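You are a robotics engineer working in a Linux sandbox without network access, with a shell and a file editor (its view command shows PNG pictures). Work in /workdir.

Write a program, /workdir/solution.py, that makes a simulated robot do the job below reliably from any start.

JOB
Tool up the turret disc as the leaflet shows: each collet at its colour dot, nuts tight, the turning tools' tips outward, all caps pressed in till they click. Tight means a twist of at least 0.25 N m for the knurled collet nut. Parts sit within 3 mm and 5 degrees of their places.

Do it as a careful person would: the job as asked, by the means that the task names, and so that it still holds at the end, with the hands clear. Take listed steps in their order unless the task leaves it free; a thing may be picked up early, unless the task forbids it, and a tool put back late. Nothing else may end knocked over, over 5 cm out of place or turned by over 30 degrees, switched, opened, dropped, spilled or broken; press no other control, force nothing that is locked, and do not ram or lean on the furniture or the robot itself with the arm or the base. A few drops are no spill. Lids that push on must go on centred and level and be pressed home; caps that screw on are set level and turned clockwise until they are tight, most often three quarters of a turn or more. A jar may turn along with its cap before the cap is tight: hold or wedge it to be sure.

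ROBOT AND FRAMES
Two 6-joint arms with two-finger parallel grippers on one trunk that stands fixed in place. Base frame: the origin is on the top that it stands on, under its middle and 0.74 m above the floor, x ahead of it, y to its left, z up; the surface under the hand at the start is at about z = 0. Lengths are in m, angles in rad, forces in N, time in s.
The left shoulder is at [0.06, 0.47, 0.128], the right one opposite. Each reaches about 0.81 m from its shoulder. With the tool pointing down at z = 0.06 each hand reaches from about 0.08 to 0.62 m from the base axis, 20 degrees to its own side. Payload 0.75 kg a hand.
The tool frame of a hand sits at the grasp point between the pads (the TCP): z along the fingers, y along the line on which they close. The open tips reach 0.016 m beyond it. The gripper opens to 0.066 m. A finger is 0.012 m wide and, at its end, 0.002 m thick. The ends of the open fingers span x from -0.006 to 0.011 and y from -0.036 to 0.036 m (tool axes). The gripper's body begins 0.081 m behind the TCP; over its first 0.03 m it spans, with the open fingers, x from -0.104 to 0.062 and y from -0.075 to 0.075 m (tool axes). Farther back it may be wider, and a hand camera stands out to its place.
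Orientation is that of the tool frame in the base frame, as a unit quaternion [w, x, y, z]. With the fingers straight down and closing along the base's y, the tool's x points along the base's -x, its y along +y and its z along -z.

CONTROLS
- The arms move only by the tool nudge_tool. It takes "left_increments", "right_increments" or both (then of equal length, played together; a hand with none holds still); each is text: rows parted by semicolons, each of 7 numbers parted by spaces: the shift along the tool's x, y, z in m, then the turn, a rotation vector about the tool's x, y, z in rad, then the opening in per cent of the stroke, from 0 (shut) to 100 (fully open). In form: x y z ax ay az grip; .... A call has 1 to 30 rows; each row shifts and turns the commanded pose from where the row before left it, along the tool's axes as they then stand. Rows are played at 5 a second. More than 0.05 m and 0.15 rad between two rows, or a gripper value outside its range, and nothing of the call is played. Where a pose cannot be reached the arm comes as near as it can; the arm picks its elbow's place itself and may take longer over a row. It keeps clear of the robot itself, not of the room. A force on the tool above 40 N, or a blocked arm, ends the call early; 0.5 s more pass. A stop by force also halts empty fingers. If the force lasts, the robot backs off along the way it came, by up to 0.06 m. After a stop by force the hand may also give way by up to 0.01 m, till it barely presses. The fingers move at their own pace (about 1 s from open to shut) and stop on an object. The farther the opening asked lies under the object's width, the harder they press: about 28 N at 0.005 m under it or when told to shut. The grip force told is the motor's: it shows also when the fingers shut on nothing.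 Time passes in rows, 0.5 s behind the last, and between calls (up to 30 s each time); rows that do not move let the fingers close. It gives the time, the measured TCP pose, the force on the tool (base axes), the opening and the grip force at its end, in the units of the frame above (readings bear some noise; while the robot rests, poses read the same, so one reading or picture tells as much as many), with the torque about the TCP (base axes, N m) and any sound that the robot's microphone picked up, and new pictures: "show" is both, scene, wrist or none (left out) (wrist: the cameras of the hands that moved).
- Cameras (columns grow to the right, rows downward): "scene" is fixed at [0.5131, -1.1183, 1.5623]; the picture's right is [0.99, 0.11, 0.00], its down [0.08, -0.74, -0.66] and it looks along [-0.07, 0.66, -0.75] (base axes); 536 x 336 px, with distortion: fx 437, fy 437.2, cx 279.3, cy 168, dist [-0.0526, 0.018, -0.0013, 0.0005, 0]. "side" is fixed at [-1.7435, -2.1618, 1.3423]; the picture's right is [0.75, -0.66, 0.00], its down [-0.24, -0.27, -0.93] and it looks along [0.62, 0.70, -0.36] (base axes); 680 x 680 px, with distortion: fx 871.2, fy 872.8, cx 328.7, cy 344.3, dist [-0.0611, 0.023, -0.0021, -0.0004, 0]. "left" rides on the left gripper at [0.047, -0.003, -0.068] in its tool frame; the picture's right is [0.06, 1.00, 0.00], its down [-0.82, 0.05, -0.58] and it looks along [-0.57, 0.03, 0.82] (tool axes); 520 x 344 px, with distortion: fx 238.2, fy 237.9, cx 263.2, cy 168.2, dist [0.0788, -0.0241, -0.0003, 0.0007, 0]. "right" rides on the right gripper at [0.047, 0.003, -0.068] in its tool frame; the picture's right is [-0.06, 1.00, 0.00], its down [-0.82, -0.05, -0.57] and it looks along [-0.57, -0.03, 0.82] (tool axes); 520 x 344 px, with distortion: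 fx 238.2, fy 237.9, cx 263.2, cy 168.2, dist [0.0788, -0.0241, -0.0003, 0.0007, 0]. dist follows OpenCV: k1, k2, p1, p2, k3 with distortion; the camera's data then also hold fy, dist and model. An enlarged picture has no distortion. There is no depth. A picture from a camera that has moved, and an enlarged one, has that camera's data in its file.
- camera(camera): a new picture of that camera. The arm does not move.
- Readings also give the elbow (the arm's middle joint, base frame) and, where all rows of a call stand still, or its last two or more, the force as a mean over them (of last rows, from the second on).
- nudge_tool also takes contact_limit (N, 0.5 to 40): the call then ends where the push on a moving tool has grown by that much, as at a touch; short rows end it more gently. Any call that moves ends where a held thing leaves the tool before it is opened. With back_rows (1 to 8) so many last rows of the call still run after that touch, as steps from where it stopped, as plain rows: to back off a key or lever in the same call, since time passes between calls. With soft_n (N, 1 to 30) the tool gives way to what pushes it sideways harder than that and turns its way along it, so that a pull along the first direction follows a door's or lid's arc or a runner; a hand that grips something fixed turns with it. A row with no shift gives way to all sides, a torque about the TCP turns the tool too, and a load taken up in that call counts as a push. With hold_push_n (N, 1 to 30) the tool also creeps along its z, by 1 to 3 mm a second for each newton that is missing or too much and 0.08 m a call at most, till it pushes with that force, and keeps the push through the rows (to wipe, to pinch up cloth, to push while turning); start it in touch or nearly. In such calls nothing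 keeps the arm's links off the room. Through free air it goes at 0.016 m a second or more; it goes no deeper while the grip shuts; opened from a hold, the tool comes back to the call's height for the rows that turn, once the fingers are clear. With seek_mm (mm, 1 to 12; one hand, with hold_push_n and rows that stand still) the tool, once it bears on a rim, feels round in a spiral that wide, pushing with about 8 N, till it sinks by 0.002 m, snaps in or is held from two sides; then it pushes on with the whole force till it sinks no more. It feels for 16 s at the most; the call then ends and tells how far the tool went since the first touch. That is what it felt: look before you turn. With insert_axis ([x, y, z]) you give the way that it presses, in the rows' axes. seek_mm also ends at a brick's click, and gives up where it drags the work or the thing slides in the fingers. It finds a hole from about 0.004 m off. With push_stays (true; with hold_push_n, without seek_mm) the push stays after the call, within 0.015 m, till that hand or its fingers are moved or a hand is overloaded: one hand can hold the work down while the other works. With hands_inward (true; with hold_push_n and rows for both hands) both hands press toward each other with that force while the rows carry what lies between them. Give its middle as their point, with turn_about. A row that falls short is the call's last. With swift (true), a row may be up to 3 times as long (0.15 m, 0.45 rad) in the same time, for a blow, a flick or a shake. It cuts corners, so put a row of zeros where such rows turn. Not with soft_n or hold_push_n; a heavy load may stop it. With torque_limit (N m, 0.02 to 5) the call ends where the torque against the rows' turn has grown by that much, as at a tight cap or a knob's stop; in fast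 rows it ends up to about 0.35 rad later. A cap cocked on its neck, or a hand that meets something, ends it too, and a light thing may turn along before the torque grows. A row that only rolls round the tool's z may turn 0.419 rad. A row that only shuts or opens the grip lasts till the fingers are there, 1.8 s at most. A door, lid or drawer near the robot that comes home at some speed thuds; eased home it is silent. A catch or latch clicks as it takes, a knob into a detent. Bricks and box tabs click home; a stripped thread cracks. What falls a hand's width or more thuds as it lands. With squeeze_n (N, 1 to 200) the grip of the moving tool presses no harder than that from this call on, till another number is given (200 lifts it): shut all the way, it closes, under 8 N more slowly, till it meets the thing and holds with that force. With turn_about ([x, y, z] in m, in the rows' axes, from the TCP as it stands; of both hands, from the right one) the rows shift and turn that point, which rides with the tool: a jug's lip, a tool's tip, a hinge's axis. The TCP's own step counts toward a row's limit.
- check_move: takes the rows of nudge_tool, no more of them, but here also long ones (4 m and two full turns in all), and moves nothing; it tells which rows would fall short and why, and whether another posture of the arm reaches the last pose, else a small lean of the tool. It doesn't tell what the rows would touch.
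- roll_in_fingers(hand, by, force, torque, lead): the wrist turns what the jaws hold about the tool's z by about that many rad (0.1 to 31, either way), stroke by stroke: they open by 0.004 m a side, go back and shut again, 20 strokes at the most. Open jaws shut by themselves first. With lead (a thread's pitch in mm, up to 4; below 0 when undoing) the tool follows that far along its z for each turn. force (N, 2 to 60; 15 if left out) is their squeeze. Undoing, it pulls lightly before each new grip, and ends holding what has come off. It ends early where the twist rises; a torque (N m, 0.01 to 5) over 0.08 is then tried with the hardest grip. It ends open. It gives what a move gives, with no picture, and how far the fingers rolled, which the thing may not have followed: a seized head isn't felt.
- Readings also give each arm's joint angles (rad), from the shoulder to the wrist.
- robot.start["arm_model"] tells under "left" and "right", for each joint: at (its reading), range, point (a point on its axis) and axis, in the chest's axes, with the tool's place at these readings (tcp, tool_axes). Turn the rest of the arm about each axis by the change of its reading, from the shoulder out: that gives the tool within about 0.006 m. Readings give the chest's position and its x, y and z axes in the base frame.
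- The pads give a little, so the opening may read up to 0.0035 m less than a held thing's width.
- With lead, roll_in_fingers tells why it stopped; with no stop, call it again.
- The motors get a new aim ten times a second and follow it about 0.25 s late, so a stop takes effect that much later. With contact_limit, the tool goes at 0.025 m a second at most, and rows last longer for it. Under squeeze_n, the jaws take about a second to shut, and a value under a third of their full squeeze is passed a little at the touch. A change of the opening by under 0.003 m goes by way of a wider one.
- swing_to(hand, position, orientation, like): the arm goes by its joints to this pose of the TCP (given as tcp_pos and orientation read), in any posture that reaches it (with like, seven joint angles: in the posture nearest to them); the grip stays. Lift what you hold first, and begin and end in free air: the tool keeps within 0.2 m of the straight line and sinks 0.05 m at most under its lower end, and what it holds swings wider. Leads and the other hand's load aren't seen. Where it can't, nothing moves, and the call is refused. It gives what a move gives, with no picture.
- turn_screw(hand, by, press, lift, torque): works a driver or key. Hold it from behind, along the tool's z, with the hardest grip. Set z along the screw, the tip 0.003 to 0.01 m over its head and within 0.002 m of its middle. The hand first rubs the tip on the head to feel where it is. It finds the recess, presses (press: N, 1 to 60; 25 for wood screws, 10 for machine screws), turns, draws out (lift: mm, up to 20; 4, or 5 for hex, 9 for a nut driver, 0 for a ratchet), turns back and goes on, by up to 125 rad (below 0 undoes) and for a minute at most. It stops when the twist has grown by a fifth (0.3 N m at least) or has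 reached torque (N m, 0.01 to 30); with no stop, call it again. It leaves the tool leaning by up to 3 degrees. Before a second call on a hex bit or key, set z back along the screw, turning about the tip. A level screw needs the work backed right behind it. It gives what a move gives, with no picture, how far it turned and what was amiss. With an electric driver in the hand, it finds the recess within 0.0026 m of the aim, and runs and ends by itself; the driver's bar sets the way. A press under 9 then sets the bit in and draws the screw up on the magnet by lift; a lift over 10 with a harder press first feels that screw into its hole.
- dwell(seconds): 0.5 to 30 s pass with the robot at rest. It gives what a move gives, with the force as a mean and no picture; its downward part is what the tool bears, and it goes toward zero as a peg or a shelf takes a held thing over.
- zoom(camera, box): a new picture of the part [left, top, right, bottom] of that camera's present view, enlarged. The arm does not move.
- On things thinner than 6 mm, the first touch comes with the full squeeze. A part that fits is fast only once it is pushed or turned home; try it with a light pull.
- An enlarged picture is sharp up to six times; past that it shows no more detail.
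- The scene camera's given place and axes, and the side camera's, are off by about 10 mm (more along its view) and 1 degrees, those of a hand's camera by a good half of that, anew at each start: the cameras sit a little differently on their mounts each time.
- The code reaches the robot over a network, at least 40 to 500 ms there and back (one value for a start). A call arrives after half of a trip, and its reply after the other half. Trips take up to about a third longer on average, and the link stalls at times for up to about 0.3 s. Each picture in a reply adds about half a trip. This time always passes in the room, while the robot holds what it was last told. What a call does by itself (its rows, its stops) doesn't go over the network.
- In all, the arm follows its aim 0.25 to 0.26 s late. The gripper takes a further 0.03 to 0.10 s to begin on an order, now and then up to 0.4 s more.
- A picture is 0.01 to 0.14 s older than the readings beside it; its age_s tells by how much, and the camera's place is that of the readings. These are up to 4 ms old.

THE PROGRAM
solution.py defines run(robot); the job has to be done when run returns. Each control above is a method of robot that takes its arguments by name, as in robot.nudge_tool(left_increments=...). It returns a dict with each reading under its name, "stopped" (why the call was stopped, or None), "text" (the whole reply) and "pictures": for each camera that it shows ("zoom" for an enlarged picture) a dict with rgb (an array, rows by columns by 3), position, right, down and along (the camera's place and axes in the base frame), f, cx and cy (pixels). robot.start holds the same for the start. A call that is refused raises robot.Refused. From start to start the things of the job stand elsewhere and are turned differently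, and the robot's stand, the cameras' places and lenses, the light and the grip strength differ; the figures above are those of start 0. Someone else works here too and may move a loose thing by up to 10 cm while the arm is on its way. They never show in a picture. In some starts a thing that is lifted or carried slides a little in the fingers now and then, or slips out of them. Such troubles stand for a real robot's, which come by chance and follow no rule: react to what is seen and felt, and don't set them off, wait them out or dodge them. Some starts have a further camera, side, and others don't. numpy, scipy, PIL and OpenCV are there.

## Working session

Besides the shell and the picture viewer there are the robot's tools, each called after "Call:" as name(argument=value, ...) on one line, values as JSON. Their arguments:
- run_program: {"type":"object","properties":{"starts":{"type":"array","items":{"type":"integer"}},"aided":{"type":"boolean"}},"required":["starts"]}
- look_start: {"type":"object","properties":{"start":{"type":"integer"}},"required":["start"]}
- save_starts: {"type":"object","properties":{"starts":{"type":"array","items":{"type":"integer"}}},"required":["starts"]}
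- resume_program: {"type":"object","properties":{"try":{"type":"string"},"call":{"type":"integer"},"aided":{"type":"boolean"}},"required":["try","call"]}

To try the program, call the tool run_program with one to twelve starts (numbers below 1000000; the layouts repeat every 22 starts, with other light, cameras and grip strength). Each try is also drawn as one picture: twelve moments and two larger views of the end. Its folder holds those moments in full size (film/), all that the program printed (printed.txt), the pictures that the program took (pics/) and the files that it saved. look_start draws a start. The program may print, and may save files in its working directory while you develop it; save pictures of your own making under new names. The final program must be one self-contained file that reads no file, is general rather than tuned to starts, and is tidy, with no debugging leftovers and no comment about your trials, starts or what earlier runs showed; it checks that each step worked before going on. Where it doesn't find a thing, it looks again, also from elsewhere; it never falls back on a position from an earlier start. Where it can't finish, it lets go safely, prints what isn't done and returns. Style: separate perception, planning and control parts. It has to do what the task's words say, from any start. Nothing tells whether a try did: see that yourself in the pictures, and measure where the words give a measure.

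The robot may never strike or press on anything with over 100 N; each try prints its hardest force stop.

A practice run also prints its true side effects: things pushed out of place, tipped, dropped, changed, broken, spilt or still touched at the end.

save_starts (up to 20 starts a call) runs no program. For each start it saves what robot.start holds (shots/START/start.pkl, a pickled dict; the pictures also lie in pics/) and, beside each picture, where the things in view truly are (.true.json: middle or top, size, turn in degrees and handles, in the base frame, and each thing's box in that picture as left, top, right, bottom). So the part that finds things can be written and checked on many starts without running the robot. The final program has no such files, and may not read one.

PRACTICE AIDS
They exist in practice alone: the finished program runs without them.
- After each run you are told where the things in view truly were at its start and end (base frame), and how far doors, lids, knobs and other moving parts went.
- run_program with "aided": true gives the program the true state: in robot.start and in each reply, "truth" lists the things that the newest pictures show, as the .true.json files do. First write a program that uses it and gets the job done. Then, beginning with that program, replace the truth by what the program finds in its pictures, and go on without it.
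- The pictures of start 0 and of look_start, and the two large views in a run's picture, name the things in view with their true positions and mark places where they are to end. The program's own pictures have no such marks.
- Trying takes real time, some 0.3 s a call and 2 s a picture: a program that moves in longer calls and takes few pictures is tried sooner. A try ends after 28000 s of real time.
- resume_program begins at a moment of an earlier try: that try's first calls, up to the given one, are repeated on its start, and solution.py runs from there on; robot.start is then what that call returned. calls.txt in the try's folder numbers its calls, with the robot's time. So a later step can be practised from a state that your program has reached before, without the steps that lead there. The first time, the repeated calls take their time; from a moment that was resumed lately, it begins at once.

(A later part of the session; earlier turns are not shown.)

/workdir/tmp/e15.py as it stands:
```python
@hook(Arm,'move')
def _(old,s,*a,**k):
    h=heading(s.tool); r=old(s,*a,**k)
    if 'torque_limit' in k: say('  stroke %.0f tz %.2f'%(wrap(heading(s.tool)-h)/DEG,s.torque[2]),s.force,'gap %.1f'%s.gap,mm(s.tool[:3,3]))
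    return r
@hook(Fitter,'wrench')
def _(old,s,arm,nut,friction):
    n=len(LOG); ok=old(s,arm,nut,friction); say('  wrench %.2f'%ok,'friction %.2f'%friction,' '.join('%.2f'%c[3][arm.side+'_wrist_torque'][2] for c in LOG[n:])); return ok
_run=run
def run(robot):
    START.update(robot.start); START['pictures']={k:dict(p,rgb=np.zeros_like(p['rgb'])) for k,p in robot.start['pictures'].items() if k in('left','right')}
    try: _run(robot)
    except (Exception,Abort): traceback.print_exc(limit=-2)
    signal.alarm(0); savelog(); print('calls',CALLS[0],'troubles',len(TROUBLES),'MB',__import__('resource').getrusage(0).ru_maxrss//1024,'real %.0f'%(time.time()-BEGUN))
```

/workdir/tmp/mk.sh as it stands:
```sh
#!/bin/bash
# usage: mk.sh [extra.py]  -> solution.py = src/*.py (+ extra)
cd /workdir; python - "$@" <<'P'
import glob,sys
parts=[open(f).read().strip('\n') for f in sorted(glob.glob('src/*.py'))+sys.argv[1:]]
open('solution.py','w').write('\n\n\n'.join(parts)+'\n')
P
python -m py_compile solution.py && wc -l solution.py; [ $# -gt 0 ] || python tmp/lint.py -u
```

View /workdir/tmp/v.png

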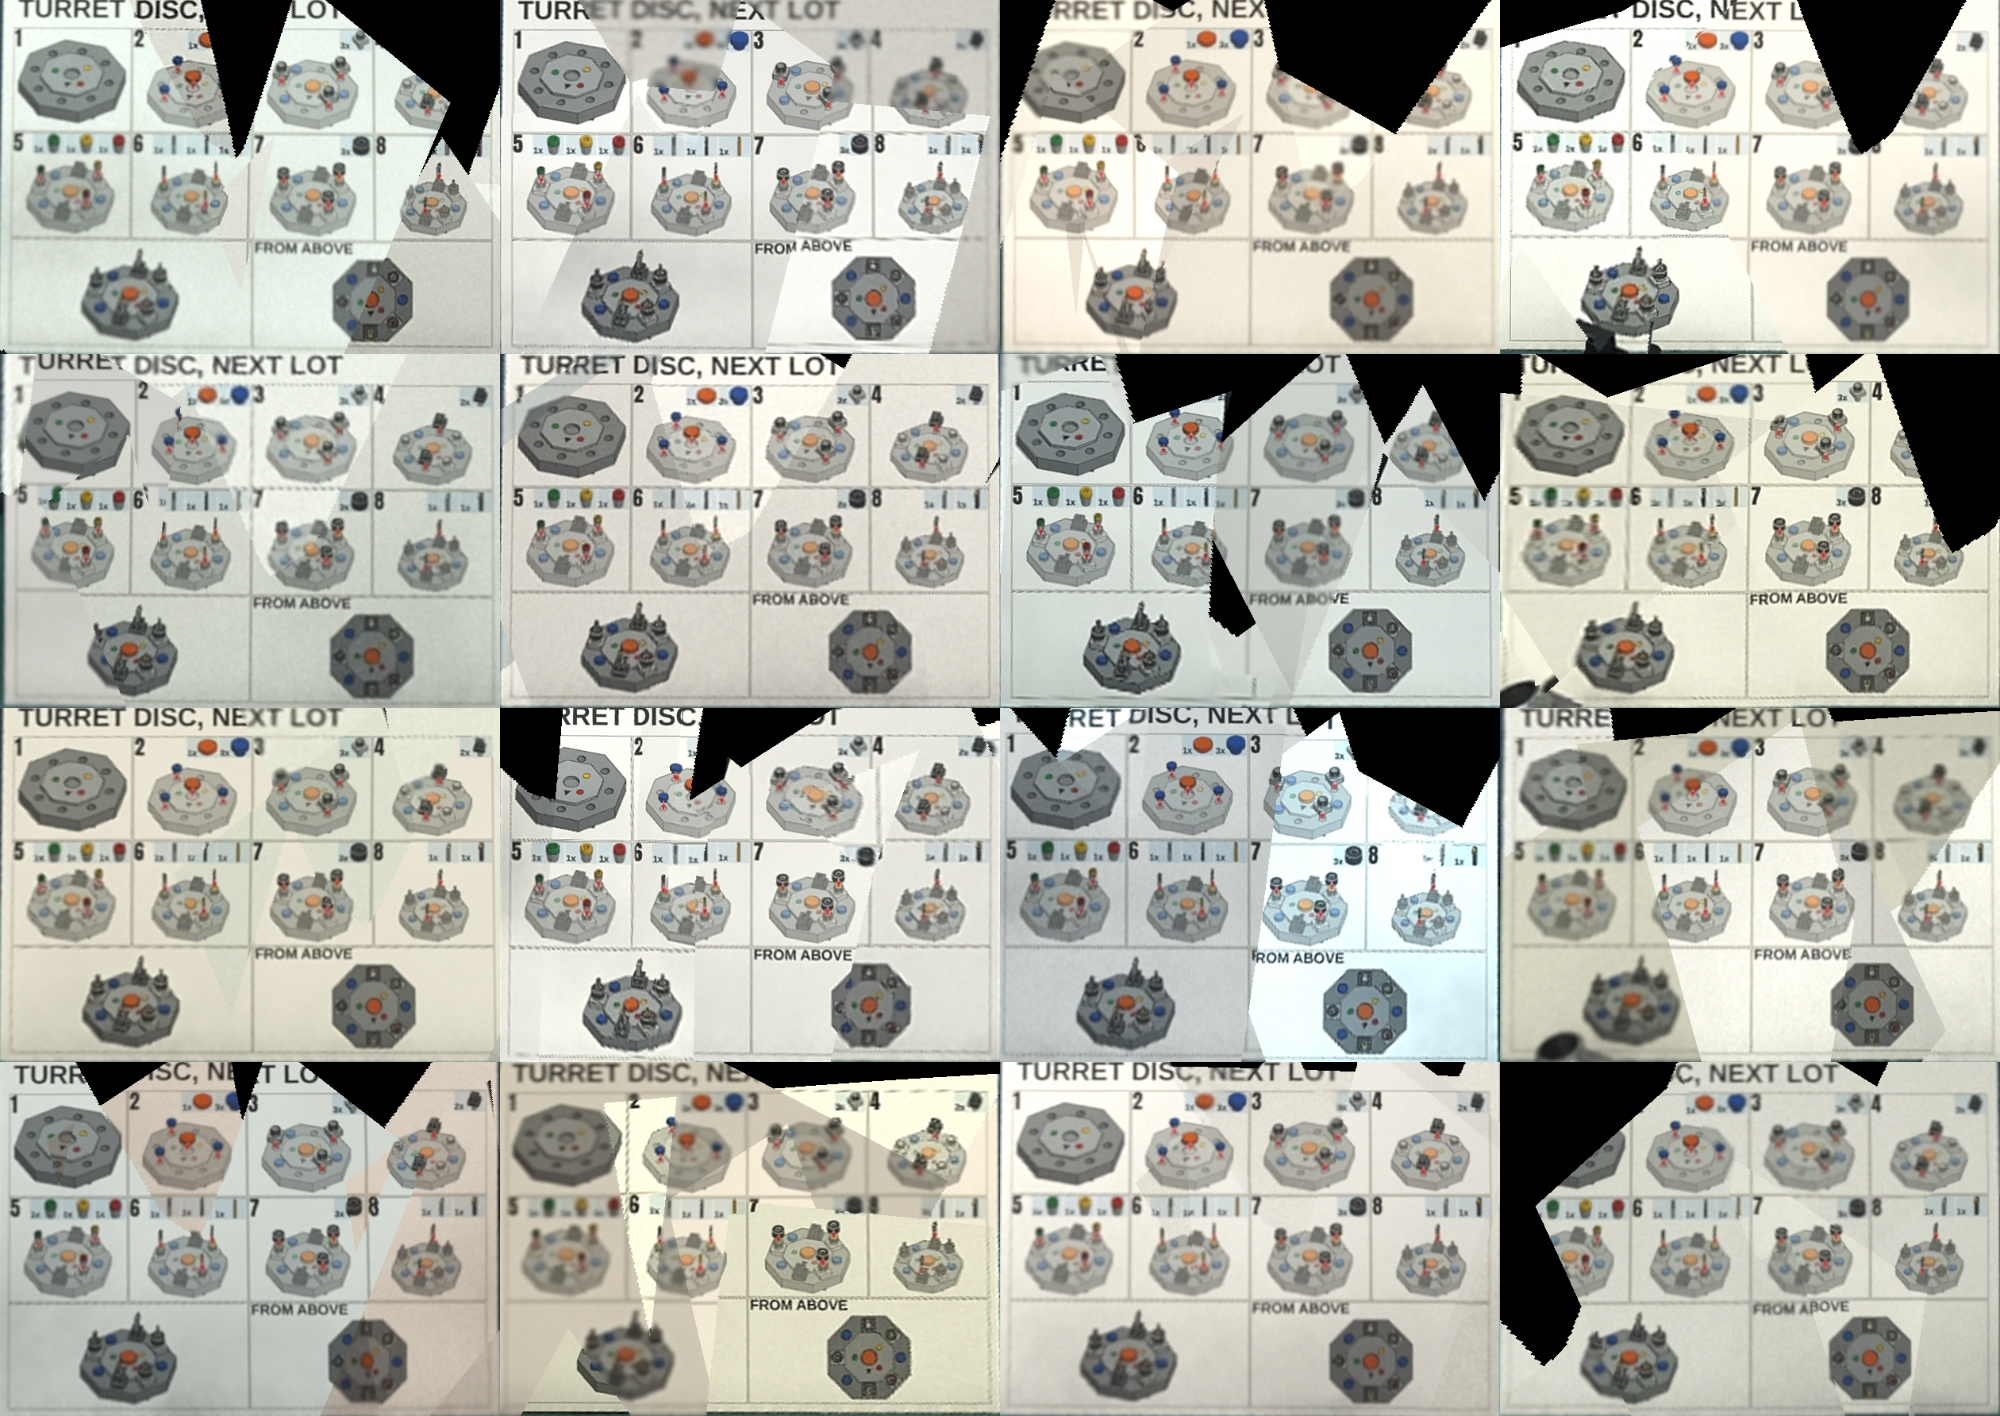

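```bash
cd /workdir && for s in 164 165 167 168 169; do echo "== $s"; grep -B3 -A3 "TROUBLE" runs/041_start$s/dev.txt | grep -v "no hand can" | cut -c1-130 | head -32; done 2>&1 | head -90
```

```text
== 164
[345] == the blue cap at station 8 t=723 real 554
[345] pick blue cap [270.6 403.8  13.1] up 1.0 l p0 h14 w32 c0.0 o48
[347]  pre 0.89 [-0.1  0.7  0.1]
[353] TROUBLE the fingers shut to 0 mm on the blue cap
[382] pick blue cap [205.  459.9  12.6] up 1.0 l p0 h14 w32 c0.0 o48
[384]  pre 0.90 [0.5 0.1 0.1]
[390]  grabbed gap 30.5 [-0.2 -0.6 -0.3  0.   0.3 -0.1]
--
[785] == the spot drill at station 2 t=1343 real 942
[785] pick spot drill [547.3 -15.2  37.5] up 1.0 r p-29 h46 w8 c2.4 o24
[788]  pre 0.33 [6.5 1.2 0. ]
[788] TROUBLE the spot drill is not where it was seen
[828]  done 0.00 [ 0.  0. -4.] tilt 0.0
[896] pick spot drill [536.5 -25.   38.3] up 1.0 r p50 h48 w8 c1.9 o24
[899]  pre 0.59 [ 1.4 -0.8 -0. ]
--
[1377] == the facing tool at station 1 t=2519 real 1760
[1377] pick facing tool [ 444.1 -130.9   43.8] up 0.0 r p100 h24 w12 c1.1 o28
[1380]  pre 0.13 [ 8.  -7.7 -0. ]
[1380] TROUBLE the facing tool is not where it was seen
[1418] pick facing tool [ 452.9 -137.7   41.9] up 1.0 l p59 h56 w12 c2.3 o28
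[1422]  pre 0.61 [-1.1 -1.7 -0.4]
[1429]  grabbed gap 11.5 [ 0.6 -1.1 -0.4 -0.3 -0.5  0. ]
== 165
[420] == the turning holder at station 5 t=602 real 464
[420] pick turning holder [578.3 478.3  37.8] up 1.0 l p-9 h54 w32 c0.0 o48
[422]  pre 0.58 [ 0.9 -1.1  0.2]
[429] TROUBLE the fingers shut to 39 mm on the turning holder
[452] pick turning holder [380.9 536.7  40.4] up 1.0 l p-9 h54 w32 c0.0 o48
[454]  pre 0.67 [ 1.1 -0.3 -0.2]
[461]  grabbed gap 31.7 [ 0.3  0.6 -0.1 -0.2  0.3 -0.6]
== 167
[648] == the spot drill at station 2 t=860 real 641
[648] pick spot drill [451.7 -96.1  37.7] up 1.0 r p-9 h45 w8 c0.0 o24
[651]  pre 0.28 [-1.9  4.8  0. ]
[651] TROUBLE the spot drill is not where it was seen
[691] pick spot drill [445.9 -98.8  37.1] up 1.0 r p-4 h45 w8 c0.0 o24
[693]  pre 0.57 [ 1.3  0.5 -0. ]
[699]  grabbed gap 6.8 [ 0.9 -0.2  1.4  0.   0.4 -0. ]
--
[821]  grabbed gap 41.4 [-2.6  1.8  2.5 -0.   0.4  0. ]
[826] insert the nut at station 7 l p25 h2 w41 c0.6 o58
[827]      stopped in row 9 (left hand): the held thing left the tool; the comman
[827] TROUBLE the nut slipped from the left hand
[859] pick nut [ 177.3 -232.3   16.5] up 1.0 l p39 h12 w41 c2.9 o58
[863]  pre 0.78 [-2.7 -1.2  0.3]
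[871]  grabbed gap 41.2 [ 1.8 -0.  -0.6 -0.3  0.3 -0.4]
--
[1257]  grabbed gap 11.2 [ 0.4 -0.3 -0.6 -0.2 -0.2  1. ]
[1262] set down [ 184.2 -166.4    6. ] up 0.0 r p-70 h36 w12 c0.9 o28
[1264]     thud stopped in row 16 (right hand): the held thing left the tool; the comm
[1264] TROUBLE the threading tool slipped from the right hand
[1593] pick threading tool [182.3 -35.1   6.9] up 0.0 r p90 h17 w12 c1.6 o28
[1595]  pre 0.43 [ 0.6 -0.7  0.1]
[1602]  grabbed gap 11.2 [ 0.6  0.8  0.4  0.2  0.3 -0.5]
== 168
[656] == the turning holder at station 1 t=1006 real 706
[656] pick turning holder [555.8 301.7  37.6] up 1.0 l p0 h37 w46 c0.2 o62
[658]  pre 0.05 [5.  2.2 0. ]
[658] TROUBLE the turning holder is not where it was seen
[675] pick turning holder [558.  352.5  39.2] up -1.0 l p180 h45 w46 c0.0 o62
[677]  pre 0.58 [ 0.7  1.2 -0.5]
[684]  grabbed gap 45.8 [ 0.8 -0.5  0.5  0.3 -0.2 -0.1]
--
[1504]  held 0.58 [-1.5  0.8  4.5] [ -0.  -17.5  -0. ]
[1506]  held 0.60 [-1.4  0.8  4.5] [ -0.1 -17.3   0. ]
[1511]      a pose was out of reach
[1511] TROUBLE something lies where the threading tool was to be put down
[1533] set down [  89.2 -154.2    6. ] up 0.0 r p-52 h38 w12 c0.5 o28
[1536]  held 0.56 [ 0.6  0.9 -0.5] [ 0.2  3.  -0.3]
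[1549] pick threading tool [  98.4 -119.7    6. ] up 0.0 l p59 h36 w12 c1.6 o28
== 169
[135] == the orange cap in the middle t=360 real 289
[135] pick orange cap [456.2 260.5  47. ] up 1.0 l p-4 h12 w52 c0.0 o66
[138]  pre 0.61 [ 1.5 -0.8  0.2]
[145] TROUBLE the fingers shut to 0 mm on the orange cap
[167] pick orange cap [450.7 324.6  49.8] up 1.0 l p-4 h12 w52 c0.0 o66
[169]  pre 0.63 [ 0.2  0.2 -0.4]
[176]  grabbed gap 50.3 [-0.1  0.2  0.3  0.1  0.1 -0.5]
```

```bash
cd /workdir && sed -n 115,133p runs/041_start168/dev.txt | cut -c1-170; ls runs/041_start168/n06[5-9]*  runs/041_start168/n07[0-4]* | tr '\n' ' '; python - <<'E'
import cv2,numpy as np,glob
fs=sorted(glob.glob('/workdir/runs/041_start168/n06[5-9]*')+glob.glob('/workdir/runs/041_start168/n070*'))[:6]
ims=[cv2.resize(cv2.imread(f),(440,290)) for f in fs]
while len(ims)<6: ims.append(ims[0]*0)
cv2.imwrite('/workdir/tmp/v.png',np.vstack([np.hstack(ims[:3]),np.hstack(ims[3:])]))
E
```

```text
[656] == the turning holder at station 1 t=1006 real 706
[656] pick turning holder [555.8 301.7  37.6] up 1.0 l p0 h37 w46 c0.2 o62
[658]  pre 0.05 [5.  2.2 0. ]
[658] TROUBLE the turning holder is not where it was seen
[675] pick turning holder [558.  352.5  39.2] up -1.0 l p180 h45 w46 c0.0 o62
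[677]  pre 0.58 [ 0.7  1.2 -0.5]
[684]  grabbed gap 45.8 [ 0.8 -0.5  0.5  0.3 -0.2 -0.1]
[690] hand over [258.5  92.  220. ] l p179 h46 w46 c1.0 o58 | r p29 h61 w32 c0.3 o44
[693]  held 0.38 [-0.7  0.6  1. ] [ 0.4  2.6 -0.2]
[695]  offer 0.62/172 [0.7 0.6 0.1]
[702]  grabbed gap 31.7 [-2.5 -0.7 -0.5 -0.2 -0.4  0.1]
[709] insert the turning holder at station 1 r p29 h60 w32 c1.0 o48
[713]  held 0.61 [-0.9  0.5 -0. ] [ 0.   0.9 -0.6]
[715]  seat disc 0.71/110 [ 0.3 -0.2  0.3]
[720]  lower False (0.3, 0) 0.2,-1.4,49 -0.9,-0.7,47 1.1,-0.1,42 0.3,0.6,41 2.0,0.6,34
[724]  held 0.60 [0.2 0.5 0.1] [-0.1  0.6 -0.5]
[726]  seat disc 0.70/109 [ 0.2  0.  -0.1]
[742]  lower True (0.3, 0) 0.6,1.9,51 0.8,0.9,48 -0.6,0.4,47 -0.1,0.3,43 0.9,0.3,37 -0.5,0.9,38 -0.4,1.2,35 0.2,0.8,32 -0.8,0.8,30 -0.6,0.7,28 -0.6,0.5,23 -0.8,0.8,19 -1.
[749]  done 0.78 [-0.   0.6  0.8] tilt 0.2
runs/041_start168/n0656_done.png runs/041_start168/n0658_pre.png runs/041_start168/n0677_pre.png runs/041_start168/n0693_held.png runs/041_start168/n0695_offer.png runs/041_start168/n0713_held.png runs/041_start168/n0715_seat.png runs/041_start168/n0724_held.png runs/041_start168/n0726_seat.png runs/041_start168/n0749_done.png 
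```

View /workdir/tmp/v.png

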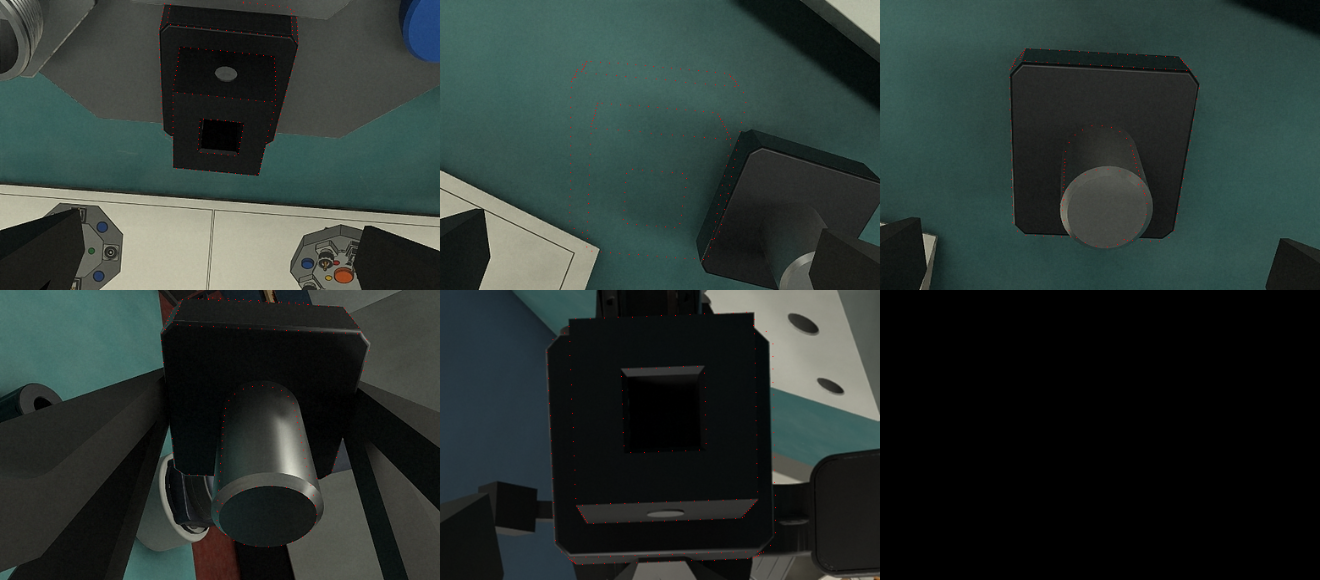

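```bash
cd /workdir && tmp/mk.sh | grep -v "unused local\|neighbors\|__str__"; tmp/mk.sh tmp/devlog.py tmp/e15.py; rm -rf tmp/src_ctx15; cp -r src tmp/src_ctx15; df -h /workdir | tail -1
```

```text
3020 solution.py
3155 solution.py
/dev/vda        252G  8.1G   74G  10% /
```

Call:
run_program(starts=[171,172,173,174,175,176,177,178])

```text
start 171: the program ran to its end; ended at 2380 s after 1356 calls; force stops 0; side effects: none; picture: runs/042_start171/film.png
truly, at the start (base frame, m): collet holder middle [0.336, 0.626, 0.037], turned -87.0 degrees; red collet middle [0.417, -0.074, 0.038], turned -66.0 degrees; gold spot drill middle [0.469, -0.028, 0.037], turned -66.0 degrees; collet holder middle [0.576, 0.428, 0.037], turned 129.0 degrees; yellow collet middle [0.448, -0.143, 0.038], turned -66.0 degrees; black twist drill middle [0.488, -0.072, 0.042], turned -66.0 degrees; collet holder middle [0.563, 0.514, 0.023], turned 174.0 degrees; green collet middle [0.479, -0.211, 0.038], turned -66.0 degrees; silver reamer middle [0.508, -0.115, 0.041], turned -66.0 degrees; turning holder middle [0.538, 0.256, 0.037], turned -73.0 degrees; black facing tool middle [0.52, -0.163, 0.039], turned -66.0 degrees; turning holder middle [0.142, 0.503, 0.045], turned 180.0 degrees; silver threading tool middle [0.54, -0.206, 0.039], turned -66.0 degrees; knurled collet nut middle [0.158, -0.059, 0.013], turned 68.0 degrees; knurled collet nut middle [0.26, -0.091, 0.013], turned -179.0 degrees; knurled collet nut middle [0.216, -0.286, 0.013], turned 2.0 degrees
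truly, at the end (base frame, m): collet holder middle [0.298, 0.078, 0.065], turned -47.0 degrees; red collet middle [0.298, 0.078, 0.096], turned -64.0 degrees; gold spot drill middle [0.298, 0.078, 0.111], turned 24.0 degrees; collet holder middle [0.442, 0.078, 0.065], turned 132.0 degrees; yellow collet middle [0.442, 0.077, 0.096], turned -17.0 degrees; black twist drill middle [0.442, 0.077, 0.116], turned 10.0 degrees; collet holder middle [0.37, 0.252, 0.065], turned 178.0 degrees; green collet middle [0.37, 0.252, 0.096], turned 54.0 degrees; silver reamer middle [0.37, 0.252, 0.115], turned -15.0 degrees; turning holder middle [0.472, 0.15, 0.065], turned -89.0 degrees; black facing tool middle [0.259, 0.15, 0.113], turned -90.0 degrees; turning holder middle [0.268, 0.15, 0.065], turned 90.0 degrees; silver threading tool middle [0.48, 0.15, 0.113], turned 90.0 degrees; knurled collet nut middle [0.37, 0.252, 0.104], turned 64.0 degrees; knurled collet nut middle [0.442, 0.078, 0.104], turned -168.0 degrees; knurled collet nut middle [0.298, 0.078, 0.104], turned -174.0 degrees
The disc is tooled up.
calls 1356 troubles 0 MB 287 real 1682

start 172: the program ran to its end; ended at 1951 s after 1248 calls; force stops 0; side effects: none; picture: runs/042_start172/film.png
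truly, at the start (base frame, m): collet holder middle [0.098, 0.213, 0.037], turned -127.0 degrees; red collet middle [0.49, -0.096, 0.038], turned -90.0 degrees; gold spot drill middle [0.556, -0.075, 0.037], turned -90.0 degrees; collet holder middle [0.203, 0.354, 0.037], turned -90.0 degrees; yellow collet middle [0.49, -0.171, 0.038], turned -90.0 degrees; black twist drill middle [0.556, -0.123, 0.042], turned -90.0 degrees; collet holder middle [0.458, 0.236, 0.037], turned -50.0 degrees; green collet middle [0.49, -0.246, 0.038], turned -90.0 degrees; silver reamer middle [0.556, -0.171, 0.041], turned -90.0 degrees; turning holder middle [0.589, 0.404, 0.037], turned -29.0 degrees; black facing tool middle [0.548, -0.219, 0.039], turned -90.0 degrees; turning holder middle [0.547, 0.193, 0.037], turned 36.0 degrees; silver threading tool middle [0.548, -0.267, 0.039], turned -90.0 degrees; knurled collet nut middle [0.225, 0.002, 0.013], turned -128.0 degrees; knurled collet nut middle [0.255, -0.071, 0.013], turned 105.0 degrees; knurled collet nut middle [0.147, -0.179, 0.013], turned -71.0 degrees
truly, at the end (base frame, m): collet holder middle [0.442, 0.028, 0.065], turned -138.0 degrees; red collet middle [0.298, 0.028, 0.096], turned -77.0 degrees; gold spot drill middle [0.298, 0.028, 0.111], turned 26.0 degrees; collet holder middle [0.298, 0.028, 0.065], turned -137.0 degrees; yellow collet middle [0.443, 0.028, 0.096], turned 27.0 degrees; black twist drill middle [0.443, 0.028, 0.116], turned -2.0 degrees; collet holder middle [0.37, 0.202, 0.065], turned 178.0 degrees; green collet middle [0.37, 0.202, 0.096], turned -1.0 degrees; silver reamer middle [0.371, 0.202, 0.115], turned -165.0 degrees; turning holder middle [0.268, 0.1, 0.065],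 turned -91.0 degrees; black facing tool middle [0.259, 0.1, 0.113], turned -91.0 degrees; turning holder middle [0.472, 0.1, 0.065], turned 89.0 degrees; silver threading tool middle [0.48, 0.1, 0.113], turned 89.0 degrees; knurled collet nut middle [0.37, 0.202, 0.104], turned -80.0 degrees; knurled collet nut middle [0.442, 0.028, 0.104], turned 66.0 degrees; knurled collet nut middle [0.298, 0.028, 0.104], turned -40.0 degrees
The disc is tooled up.
calls 1248 troubles 0 MB 345 real 1483

start 173: the program ran to its end; ended at 2135 s after 1184 calls; force stops 0; side effects: none; picture: runs/042_start173/film.png
truly, at the start (base frame, m): collet holder middle [0.149, 0.201, 0.037], turned -43.0 degrees; red collet middle [0.338, -0.097, 0.038], turned -98.0 degrees; gold spot drill middle [0.407, -0.085, 0.037], turned -98.0 degrees; collet holder middle [0.215, 0.695, 0.023], turned -127.0 degrees; yellow collet middle [0.328, -0.171, 0.038], turned -98.0 degrees; black twist drill middle [0.4, -0.133, 0.042], turned -98.0 degrees; collet holder middle [0.037, 0.277, 0.023], turned 68.0 degrees; green collet middle [0.317, -0.245, 0.038], turned -98.0 degrees; silver reamer middle [0.393, -0.18, 0.041], turned -98.0 degrees; turning holder middle [0.406, 0.218, 0.037], turned 174.0 degrees; black facing tool middle [0.378, -0.227, 0.039], turned -98.0 degrees; turning holder middle [0.515, 0.408, 0.037], turned -112.0 degrees; silver threading tool middle [0.371, -0.274, 0.039], turned -98.0 degrees; knurled collet nut middle [0.142, -0.017, 0.013], turned 138.0 degrees; knurled collet nut middle [0.11, -0.107, 0.013], turned 39.0 degrees; knurled collet nut middle [0.243, -0.09, 0.013], turned -96.0 degrees
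truly, at the end (base frame, m): collet holder middle [0.342, 0.028, 0.065], turned -47.0 degrees; red collet middle [0.198, 0.028, 0.096], turned -96.0 degrees; gold spot drill middle [0.198, 0.028, 0.111], turned -95.0 degrees; collet holder middle [0.198, 0.028, 0.065], turned 132.0 degrees; yellow collet middle [0.343, 0.028, 0.096], turned -77.0 degrees; black twist drill middle [0.343, 0.028, 0.116], turned -1.0 degrees; collet holder middle [0.27, 0.202, 0.065], turned -3.0 degrees; green collet middle [0.27, 0.202, 0.096], turned 21.0 degrees; silver reamer middle [0.27, 0.203, 0.115], turned -2.0 degrees; turning holder middle [0.168, 0.1, 0.065], turned 90.0 degrees; black facing tool middle [0.159, 0.1, 0.113], turned -90.0 degrees; turning holder middle [0.372, 0.1, 0.065], turned 180.0 degrees; silver threading tool middle [0.38, 0.1, 0.113], turned 90.0 degrees; knurled collet nut middle [0.27, 0.202, 0.104], turned -152.0 degrees; knurled collet nut middle [0.342, 0.028, 0.104], turned 44.0 degrees; knurled collet nut middle [0.198, 0.028, 0.104], turned -124.0 degrees
The disc is tooled up.
calls 1184 troubles 0 MB 292 real 1530

start 174: the program ran to its end; ended at 2017 s after 1242 calls; force stops 0; side effects: none; picture: runs/042_start174/film.png
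truly, at the start (base frame, m): collet holder middle [0.27, 0.581, 0.037], turned 79.0 degrees; red collet middle [0.289, -0.111, 0.038], turned -76.0 degrees; gold spot drill middle [0.348, -0.075, 0.037], turned -76.0 degrees; collet holder middle [0.448, 0.115, 0.037], turned 95.0 degrees; yellow collet middle [0.308, -0.184, 0.038], turned -76.0 degrees; black twist drill middle [0.36, -0.121, 0.042], turned -76.0 degrees; collet holder middle [0.425, 0.196, 0.037], turned 112.0 degrees; green collet middle [0.326, -0.257, 0.038], turned -76.0 degrees; silver reamer middle [0.372, -0.168, 0.041], turned -76.0 degrees; turning holder middle [0.407, 0.553, 0.037], turned 118.0 degrees; black facing tool middle [0.375, -0.216, 0.039], turned -76.0 degrees; turning holder middle [0.219, 0.74, 0.026], turned 79.0 degrees; silver threading tool middle [0.387, -0.263, 0.039], turned -76.0 degrees; knurled collet nut middle [0.114, -0.002, 0.013], turned -122.0 degrees; knurled collet nut middle [0.147, -0.138, 0.013], turned -170.0 degrees; knurled collet nut middle [0.003, -0.213, 0.013], turned -102.0 degrees
truly, at the end (base frame, m): collet holder middle [0.342, 0.028, 0.065], turned 43.0 degrees; red collet middle [0.197, 0.028, 0.096], turned -77.0 degrees; gold spot drill middle [0.197, 0.028, 0.111], turned -75.0 degrees; collet holder middle [0.27, 0.202, 0.065], turned -3.0 degrees; yellow collet middle [0.342, 0.027, 0.096], turned -48.0 degrees; black twist drill middle [0.342, 0.027, 0.116], turned -2.0 degrees; collet holder middle [0.198, 0.028, 0.065], turned -47.0 degrees; green collet middle [0.27, 0.202, 0.096], turned 60.0 degrees; silver reamer middle [0.27, 0.202, 0.115], turned 13.0 degrees; turning holder middle [0.372, 0.1, 0.065], turned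 0.0 degrees; black facing tool middle [0.16, 0.1, 0.113], turned -90.0 degrees; turning holder middle [0.168, 0.1, 0.065], turned -91.0 degrees; silver threading tool middle [0.38, 0.1, 0.113], turned 90.0 degrees; knurled collet nut middle [0.27, 0.202, 0.104], turned -54.0 degrees; knurled collet nut middle [0.342, 0.028, 0.104], turned -158.0 degrees; knurled collet nut middle [0.198, 0.028, 0.104], turned 176.0 degrees
The disc is tooled up.
calls 1242 troubles 0 MB 304 real 1506

start 175: the program ran to its end; ended at 2573 s after 1418 calls; force stops 0; side effects: none; picture: runs/042_start175/film.png
truly, at the start (base frame, m): collet holder middle [0.34, 0.514, 0.037], turned 169.0 degrees; red collet middle [0.445, -0.144, 0.038], turned -123.0 degrees; gold spot drill middle [0.512, -0.162, 0.037], turned -123.0 degrees; collet holder middle [0.281, 0.22, 0.037], turned 94.0 degrees; yellow collet middle [0.404, -0.207, 0.038], turned -123.0 degrees; black twist drill middle [0.486, -0.202, 0.042], turned -123.0 degrees; collet holder middle [0.161, 0.226, 0.037], turned -24.0 degrees; green collet middle [0.364, -0.27, 0.038], turned -123.0 degrees; silver reamer middle [0.46, -0.243, 0.041], turned -123.0 degrees; turning holder middle [0.597, 0.369, 0.037], turned 83.0 degrees; black facing tool middle [0.427, -0.278, 0.039], turned -123.0 degrees; turning holder middle [0.523, 0.132, 0.037], turned 107.0 degrees; silver threading tool middle [0.401, -0.319, 0.039], turned -123.0 degrees; knurled collet nut middle [0.209, -0.108, 0.013], turned 65.0 degrees; knurled collet nut middle [0.237, -0.204, 0.013], turned 18.0 degrees; knurled collet nut middle [0.127, -0.183, 0.013], turned -158.0 degrees
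truly, at the end (base frame, m): collet holder middle [0.298, -0.022, 0.065], turned -137.0 degrees; red collet middle [0.298, -0.022, 0.096], turned -87.0 degrees; collet holder middle [0.37, 0.152, 0.065], turned 87.0 degrees; yellow collet middle [0.443, -0.022, 0.096], turned -68.0 degrees; collet holder middle [0.442, -0.022, 0.065], turned -47.0 degrees; green collet middle [0.37, 0.153, 0.096], turned 28.0 degrees; silver reamer middle [0.37, 0.153, 0.115], turned 4.0 degrees; turning holder middle [0.268, 0.05, 0.065], turned 1.0 degrees; black facing tool middle [0.26, 0.05, 0.113], turned -89.0 degrees; turning holder middle [0.472, 0.05, 0.065], turned 90.0 degrees; silver threading tool middle [0.48, 0.05, 0.113], turned 90.0 degrees; knurled collet nut middle [0.37, 0.152, 0.104], turned 70.0 degrees; knurled collet nut middle [0.298, -0.022, 0.104], turned -47.0 degrees; knurled collet nut middle [0.442, -0.022, 0.104], turned -11.0 degrees; blue blanking cap middle [0.37, -0.052, 0.06], turned 68.0 degrees; blue blanking cap middle [0.442, 0.122, 0.06], turned -3.0 degrees
the turning holder at station 1: the turning holder slipped from the left hand
The disc is tooled up.
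calls 1418 troubles 1 MB 348 real 1807

start 176: the program ran to its end; ended at 1883 s after 1283 calls; force stops 0; side effects: none; picture: runs/042_start176/film.png
truly, at the start (base frame, m): collet holder middle [0.351, 0.59, 0.037], turned -6.0 degrees; red collet middle [0.386, -0.119, 0.038], turned -90.0 degrees; gold spot drill middle [0.452, -0.098, 0.037], turned -90.0 degrees; collet holder middle [0.215, 0.288, 0.023], turned 144.0 degrees; yellow collet middle [0.386, -0.194, 0.038], turned -90.0 degrees; black twist drill middle [0.452, -0.146, 0.042], turned -90.0 degrees; collet holder middle [0.226, 0.214, 0.037], turned -161.0 degrees; green collet middle [0.386, -0.269, 0.038], turned -90.0 degrees; silver reamer middle [0.452, -0.194, 0.041], turned -90.0 degrees; turning holder middle [0.626, 0.483, 0.037], turned 120.0 degrees; black facing tool middle [0.443, -0.242, 0.039], turned -90.0 degrees; turning holder middle [0.532, 0.228, 0.037], turned -162.0 degrees; silver threading tool middle [0.444, -0.29, 0.039], turned -90.0 degrees; knurled collet nut middle [0.208, 0.031, 0.013], turned -90.0 degrees; knurled collet nut middle [0.293, -0.125, 0.013], turned 59.0 degrees; knurled collet nut middle [0.248, -0.215, 0.013], turned 95.0 degrees
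truly, at the end (base frame, m): collet holder middle [0.442, 0.028, 0.065], turned -138.0 degrees; red collet middle [0.298, 0.028, 0.096], turned -117.0 degrees; gold spot drill middle [0.297, 0.028, 0.111], turned -93.0 degrees; collet holder middle [0.37, 0.202, 0.065], turned 178.0 degrees; yellow collet middle [0.443, 0.028, 0.096], turned 42.0 degrees; black twist drill middle [0.443, 0.028, 0.116], turned -31.0 degrees; collet holder middle [0.298, 0.028, 0.065], turned 132.0 degrees; green collet middle [0.37, 0.203, 0.096], turned 28.0 degrees; silver reamer middle [0.37, 0.202, 0.115], turned 14.0 degrees; turning holder middle [0.472, 0.1, 0.065], turned 90.0 degrees; black facing tool middle [0.26, 0.1, 0.113], turned -90.0 degrees; turning holder middle [0.268, 0.1, 0.065], turned -90.0 degrees; silver threading tool middle [0.48, 0.1, 0.113], turned 90.0 degrees; knurled collet nut middle [0.37, 0.202, 0.104], turned -9.0 degrees; knurled collet nut middle [0.442, 0.028, 0.104], turned 37.0 degrees; knurled collet nut middle [0.298, 0.028, 0.104], turned 134.0 degrees
The disc is tooled up.
calls 1283 troubles 0 MB 291 real 1433

start 177: the program ran to its end; ended at 2117 s after 1274 calls; force stops 0; side effects: none; picture: runs/042_start177/film.png
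truly, at the start (base frame, m): collet holder middle [0.293, 0.531, 0.037], turned 135.0 degrees; red collet middle [0.31, -0.167, 0.038], turned -73.0 degrees; gold spot drill middle [0.366, -0.128, 0.037], turned -73.0 degrees; collet holder middle [0.092, 0.189, 0.037], turned -68.0 degrees; yellow collet middle [0.332, -0.239, 0.038], turned -73.0 degrees; black twist drill middle [0.381, -0.174, 0.042], turned -73.0 degrees; collet holder middle [0.498, 0.437, 0.037], turned 160.0 degrees; green collet middle [0.354, -0.311, 0.038], turned -73.0 degrees; silver reamer middle [0.395, -0.219, 0.041], turned -73.0 degrees; turning holder middle [0.451, 0.201, 0.037], turned -72.0 degrees; black facing tool middle [0.401, -0.268, 0.039], turned -73.0 degrees; turning holder middle [0.184, 0.2, 0.037], turned 93.0 degrees; silver threading tool middle [0.416, -0.314, 0.039], turned -73.0 degrees; knurled collet nut middle [0.091, -0.08, 0.013], turned 152.0 degrees; knurled collet nut middle [0.037, -0.201, 0.013], turned 91.0 degrees; knurled collet nut middle [0.128, -0.256, 0.013], turned -170.0 degrees
truly, at the end (base frame, m): collet holder middle [0.198, -0.022, 0.065], turned -47.0 degrees; red collet middle [0.198, -0.022, 0.096], turned -10.0 degrees; gold spot drill middle [0.198, -0.022, 0.111], turned -19.0 degrees; collet holder middle [0.27, 0.152, 0.065], turned -92.0 degrees; yellow collet middle [0.343, -0.022, 0.096], turned -31.0 degrees; black twist drill middle [0.343, -0.022, 0.116], turned -13.0 degrees; collet holder middle [0.342, -0.022, 0.065], turned 133.0 degrees; green collet middle [0.27, 0.152, 0.096], turned -90.0 degrees; silver reamer middle [0.27, 0.152, 0.115], turned 31.0 degrees; turning holder middle [0.168, 0.05, 0.065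], turned -90.0 degrees; black facing tool middle [0.16, 0.05, 0.113], turned -90.0 degrees; turning holder middle [0.372, 0.05, 0.065], turned 91.0 degrees; silver threading tool middle [0.38, 0.05, 0.113], turned 91.0 degrees; knurled collet nut middle [0.27, 0.152, 0.104], turned 159.0 degrees; knurled collet nut middle [0.342, -0.022, 0.104], turned 70.0 degrees; knurled collet nut middle [0.198, -0.022, 0.104], turned 160.0 degrees
The disc is tooled up.
calls 1274 troubles 0 MB 312 real 1571

start 178: the program ran to its end; ended at 2288 s after 1481 calls; force stops 0; side effects: none; picture: runs/042_start178/film.png
truly, at the start (base frame, m): collet holder middle [0.551, 0.37, 0.037], turned -135.0 degrees; red collet middle [0.411, -0.119, 0.038], turned -72.0 degrees; gold spot drill middle [0.467, -0.078, 0.037], turned -72.0 degrees; collet holder middle [0.577, 0.532, 0.037], turned -146.0 degrees; yellow collet middle [0.434, -0.19, 0.038], turned -72.0 degrees; black twist drill middle [0.482, -0.124, 0.042], turned -72.0 degrees; collet holder middle [0.212, 0.186, 0.037], turned -2.0 degrees; green collet middle [0.457, -0.261, 0.038], turned -72.0 degrees; silver reamer middle [0.497, -0.17, 0.041], turned -72.0 degrees; turning holder middle [0.112, 0.249, 0.037], turned -118.0 degrees; black facing tool middle [0.503, -0.218, 0.039], turned -72.0 degrees; turning holder middle [0.247, 0.434, 0.023], turned -122.0 degrees; silver threading tool middle [0.519, -0.264, 0.039], turned -72.0 degrees; knurled collet nut middle [0.283, -0.006, 0.013], turned 79.0 degrees; knurled collet nut middle [0.223, -0.078, 0.013], turned 31.0 degrees; knurled collet nut middle [0.324, -0.26, 0.013], turned -10.0 degrees
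truly, at the end (base frame, m): collet holder middle [0.298, 0.078, 0.065], turned 133.0 degrees; red collet middle [0.298, 0.078, 0.096], turned -77.0 degrees; gold spot drill middle [0.298, 0.078, 0.111], turned 15.0 degrees; collet holder middle [0.442, 0.078, 0.065], turned 132.0 degrees; yellow collet middle [0.443, 0.077, 0.096], turned 12.0 degrees; black twist drill middle [0.443, 0.077, 0.116], turned -3.0 degrees; collet holder middle [0.37, 0.252, 0.065], turned -93.0 degrees; green collet middle [0.37, 0.252, 0.096], turned 42.0 degrees; silver reamer middle [0.37, 0.252, 0.115], turned 180.0 degrees; turning holder middle [0.472, 0.15, 0.065], turned -1.0 degrees; black facing tool middle [0.259, 0.15, 0.113], turned -90.0 degrees; turning holder middle [0.268, 0.15, 0.065], turned 90.0 degrees; silver threading tool middle [0.48, 0.15, 0.113], turned 90.0 degrees; knurled collet nut middle [0.37, 0.252, 0.104], turned 155.0 degrees; knurled collet nut middle [0.442, 0.078, 0.104], turned 53.0 degrees; knurled collet nut middle [0.298, 0.078, 0.104], turned -141.0 degrees
the blue cap at station 3: the fingers shut to 0 mm on the blue cap
the blue cap at station 8: the blue cap does not go in
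The disc is tooled up.
calls 1481 troubles 2 MB 312 real 1652
```

```bash
cd /workdir; for s in 171 172 173 174 175 176 177 178; do echo "== $s snaps $(grep -c snap runs/042_start$s/dev.txt) thud $(grep -c thud runs/042_start$s/dev.txt) lowerFalse $(grep -c 'lower False' runs/042_start$s/dev.txt) twists $(grep wrench runs/042_start$s/dev.txt | awk '{print $3}' | tr '\n' ' ')"; done; awk '/== the blue cap at station 8/,/== the collet holder/' runs/042_start178/dev.txt | cut -c1-175 | head -50
```

```text
== 171 snaps 4 thud 0 lowerFalse 9 twists 0.56 0.50 0.41 
== 172 snaps 4 thud 0 lowerFalse 2 twists 0.45 0.45 0.44 
== 173 snaps 4 thud 0 lowerFalse 3 twists 0.43 0.43 0.51 
== 174 snaps 4 thud 0 lowerFalse 4 twists 0.42 0.41 0.42 
== 175 snaps 4 thud 0 lowerFalse 10 twists 0.41 0.59 0.42 
== 176 snaps 4 thud 0 lowerFalse 5 twists 0.41 0.48 0.40 
== 177 snaps 4 thud 0 lowerFalse 8 twists 0.41 0.51 0.46 
== 178 snaps 4 thud 0 lowerFalse 10 twists 0.45 0.58 0.41 
[273] == the blue cap at station 8 t=528 real 419
[273] pick blue cap [219.4 236.3  15.4] up 0.0 l p-119 h23 w32 c3.3 o40
[275]  pre 0.66 [-0.7 -0.9  1.6]
[281]  grabbed gap 30.4 [-0.9  1.2 -0.8  0.5 -0.  -0.5]
[285] set down [414.7 769.3   7.9] up 0.5 l p-120 h23 w32 c1.6 o48
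[287]  held 0.53 [-0.1  0.3  0.8] [-0.  0. -0.]
[299] pick blue cap [420.8 761.7  13.4] up 0.5 l p9 h14 w32 c0.9 o48
[302]  pre 0.60 [-6.6 -4.2  0.4]
[302] pick blue cap [414.2 757.5  13.8] up 0.5 l p9 h14 w32 c0.9 o48
[304]  pre 0.60 [ 0.7 -0.6 -0.5]
[311]  grabbed gap 31.4 [ 0.5  0.6  0.4  0.1 -0.1  0.4]
[315] insert the blue cap at station 8 l p9 h14 w32 c0.3 o48
[318]  held 0.30 [ 0.3 -0.1  0.6] [-0.  -2.6 -0. ]
[320]  held 0.28 [ 0.1 -0.1  0.8] [-0.  -2.8 -0. ]
[323]  seat disc 0.59/167 [ 0.9 -0.5  0.9]
[331]  lower False (0.3, 0) -0.3,0.5,30 1.9,0.2,26 -0.2,0.4,22 1.0,0.6,18 0.4,0.1,15 -0.3,0.3,12 -0.9,0.2,11(10N) -0.8,0.7,10(18N)
[337]  held 0.29 [-0.6  0.1  0.6] [ 0.  -1.1  0. ]
[339]  held 0.28 [-1.2  0.1  0.8] [-0.1 -5.6 -0. ]
[342]  seat disc 0.63/138 [ 0.9 -0.1  0.4]
[350]  lower False (0.3, 0) 0.4,0.1,31 -0.2,0.0,27 1.0,-0.1,23 0.1,0.1,19 1.3,-0.0,15 -0.7,-0.2,12 0.1,0.4,10(8N) 0.4,0.9,9(17N)
[356]  held 0.33 [-0.   0.1 -0.1] [-0.  -0.1 -0. ]
[358]  seat disc 0.65/125 [ 0.7 -0.3  0.3]
[366]  lower False (-1, 0) 0.0,0.4,30 -1.2,0.5,27 -1.4,0.5,23 -0.9,0.6,19 -0.4,0.5,15 -0.9,0.5,13(4N) -0.8,0.4,10(9N) -0.3,0.8,9(18N)
[372]  held 0.33 [0.  0.1 0.1] [-0. -0. -0.]
[374]  seat disc 0.65/128 [ 0.5 -0.2  0. ]
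[382]  lower False (1.5, 0) 1.8,-0.1,28 2.5,0.0,25 1.3,0.1,20 1.4,0.1,17 1.8,-0.2,12 0.9,0.9,10(10N) 0.8,1.2,10(15N)
[388]  held 0.38 [-0.2  0.3 -0. ] [0.1 0.2 0. ]
[390]  seat disc 0.64/127 [ 0.7 -0.1  0.2]
[398]  lower False (0.3, 0) -0.4,1.0,31 1.2,0.7,28 1.5,-0.2,24 0.0,-0.3,21 0.2,-0.4,16 -0.4,-0.3,12 -0.3,-0.2,11(9N) -0.1,0.1,10(18N)
[403]  held 0.38 [ 0.1  0.3 -0. ] [0.1 0.2 0. ]
[405]  seat disc 0.65/131 [0.8 0.1 0.2]
[413]  lower False (0.3, 1.3) 0.4,0.8,27(5N) 0.0,0.6,23 0.1,1.5,20 0.4,1.4,16(4N) -0.3,1.4,13 0.2,1.4,10(8N) -0.3,1.6,10(18N)
[419]  held 0.36 [0.  0.4 0. ] [0.1 0.  0. ]
[421]  seat disc 0.68/129 [ 0.6 -0.1 -0.1]
[428]  lower False (0.3, -1.3) 0.2,-0.8,27 -0.3,-1.0,23(4N) 0.3,-0.9,19 0.6,-1.2,16 0.8,-0.8,13 0.7,-1.2,11(12N)
[434]  held 0.37 [-0.   0.4  0. ] [ 0.1 -0.1  0. ]
[436]  seat disc 0.65/127 [ 0.8 -0.3  0. ]
[443]  lower False (-2.3, 0) -2.7,-0.1,31 -2.0,0.1,27 -2.3,0.4,23(4N) -2.2,-0.1,19 -2.8,0.3,15 -1.9,0.0,12 -1.2,0.3,10(13N)
[448]  held 0.37 [-0.   0.4  0. ] [ 0.1 -0.1  0. ]
[450]  seat disc 0.65/123 [ 0.8 -0.2  0.2]
[458]  lower False (2.6, 0) 0.1,-0.7,28 0.2,-0.7,24 2.9,-0.6,19 5.6,-0.7,18 4.1,-0.0,14 3.3,-0.3,12(8N) 2.2,0.2,12(14N) 0.9,-0.5,10(18N)
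[463] TROUBLE the blue cap does not go in
[463] insert the blue cap at station 8 l p18 h16 w32 c0.8 o48
[465]  held 0.40 [-1.7  0.9  0.4] [  0.1 -12.3   0. ]
[467]  held 0.41 [-1.7  0.9  0.3] [  0.2 -12.5   0.1]
[470]  seat disc 0.63/217 [ 0.1 -0.3  0.3]
[481]  lower True (0.3, 0) 1.1,2.0,30 1.5,2.0,28(4N) -1.1,1.2,23 -0.3,0.1,19 -0.2,0.0,15 0.4,-0.4,13 -0.4,0.5,10(6N) 0.2,2.9,7(4N) -0.3,2.8,2(7N)
[490]  done 0.87 [-0.2 -1.   1.7] tilt 0.5
[499]     snap 
[503] == the collet holder at station 4 t=775 real 583
```

```bash
cd /workdir && python - <<'E'
import cv2,numpy as np,glob,re
D='/workdir/runs/042_start175/'
L=open(D+'dev.txt').read().split('\n')
ns=[int(re.match(r'\[(\d+)\]',L[i-1]).group(1)) for i,l in enumerate(L) if '==' in l and i and 'done' in L[i-1]][-5:-2]
ims=[cv2.resize(cv2.imread(D+'n%04d_done.png'%n),(400,265)) for n in ns]
cv2.imwrite('/workdir/tmp/v.png',np.hstack(ims))
E
```

```text
(no output)
```

View /workdir/tmp/v.png

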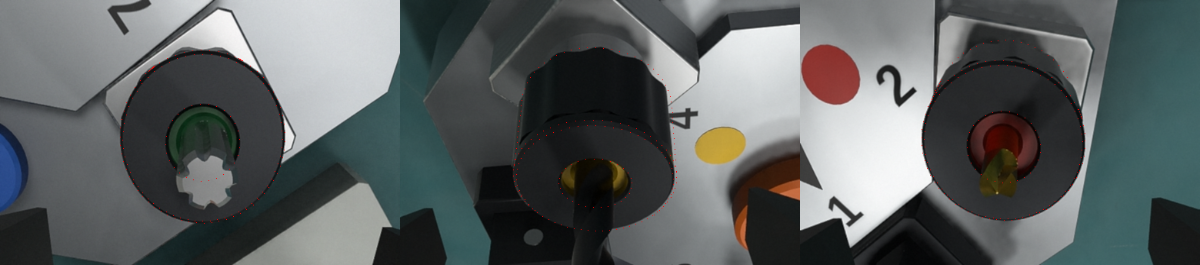

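```bash
cd /workdir && python - <<'E'
import cv2,numpy as np
D='/workdir/runs/042_start178/'
ims=[cv2.resize(cv2.imread(D+f),(520,344)) for f in ('n0304_pre.png','n0318_held.png','n0388_held.png','n0465_held.png')]
cv2.imwrite('/workdir/tmp/v.png',np.vstack([np.hstack(ims[:2]),np.hstack(ims[2:])]))
E
```

```text
(no output)
```

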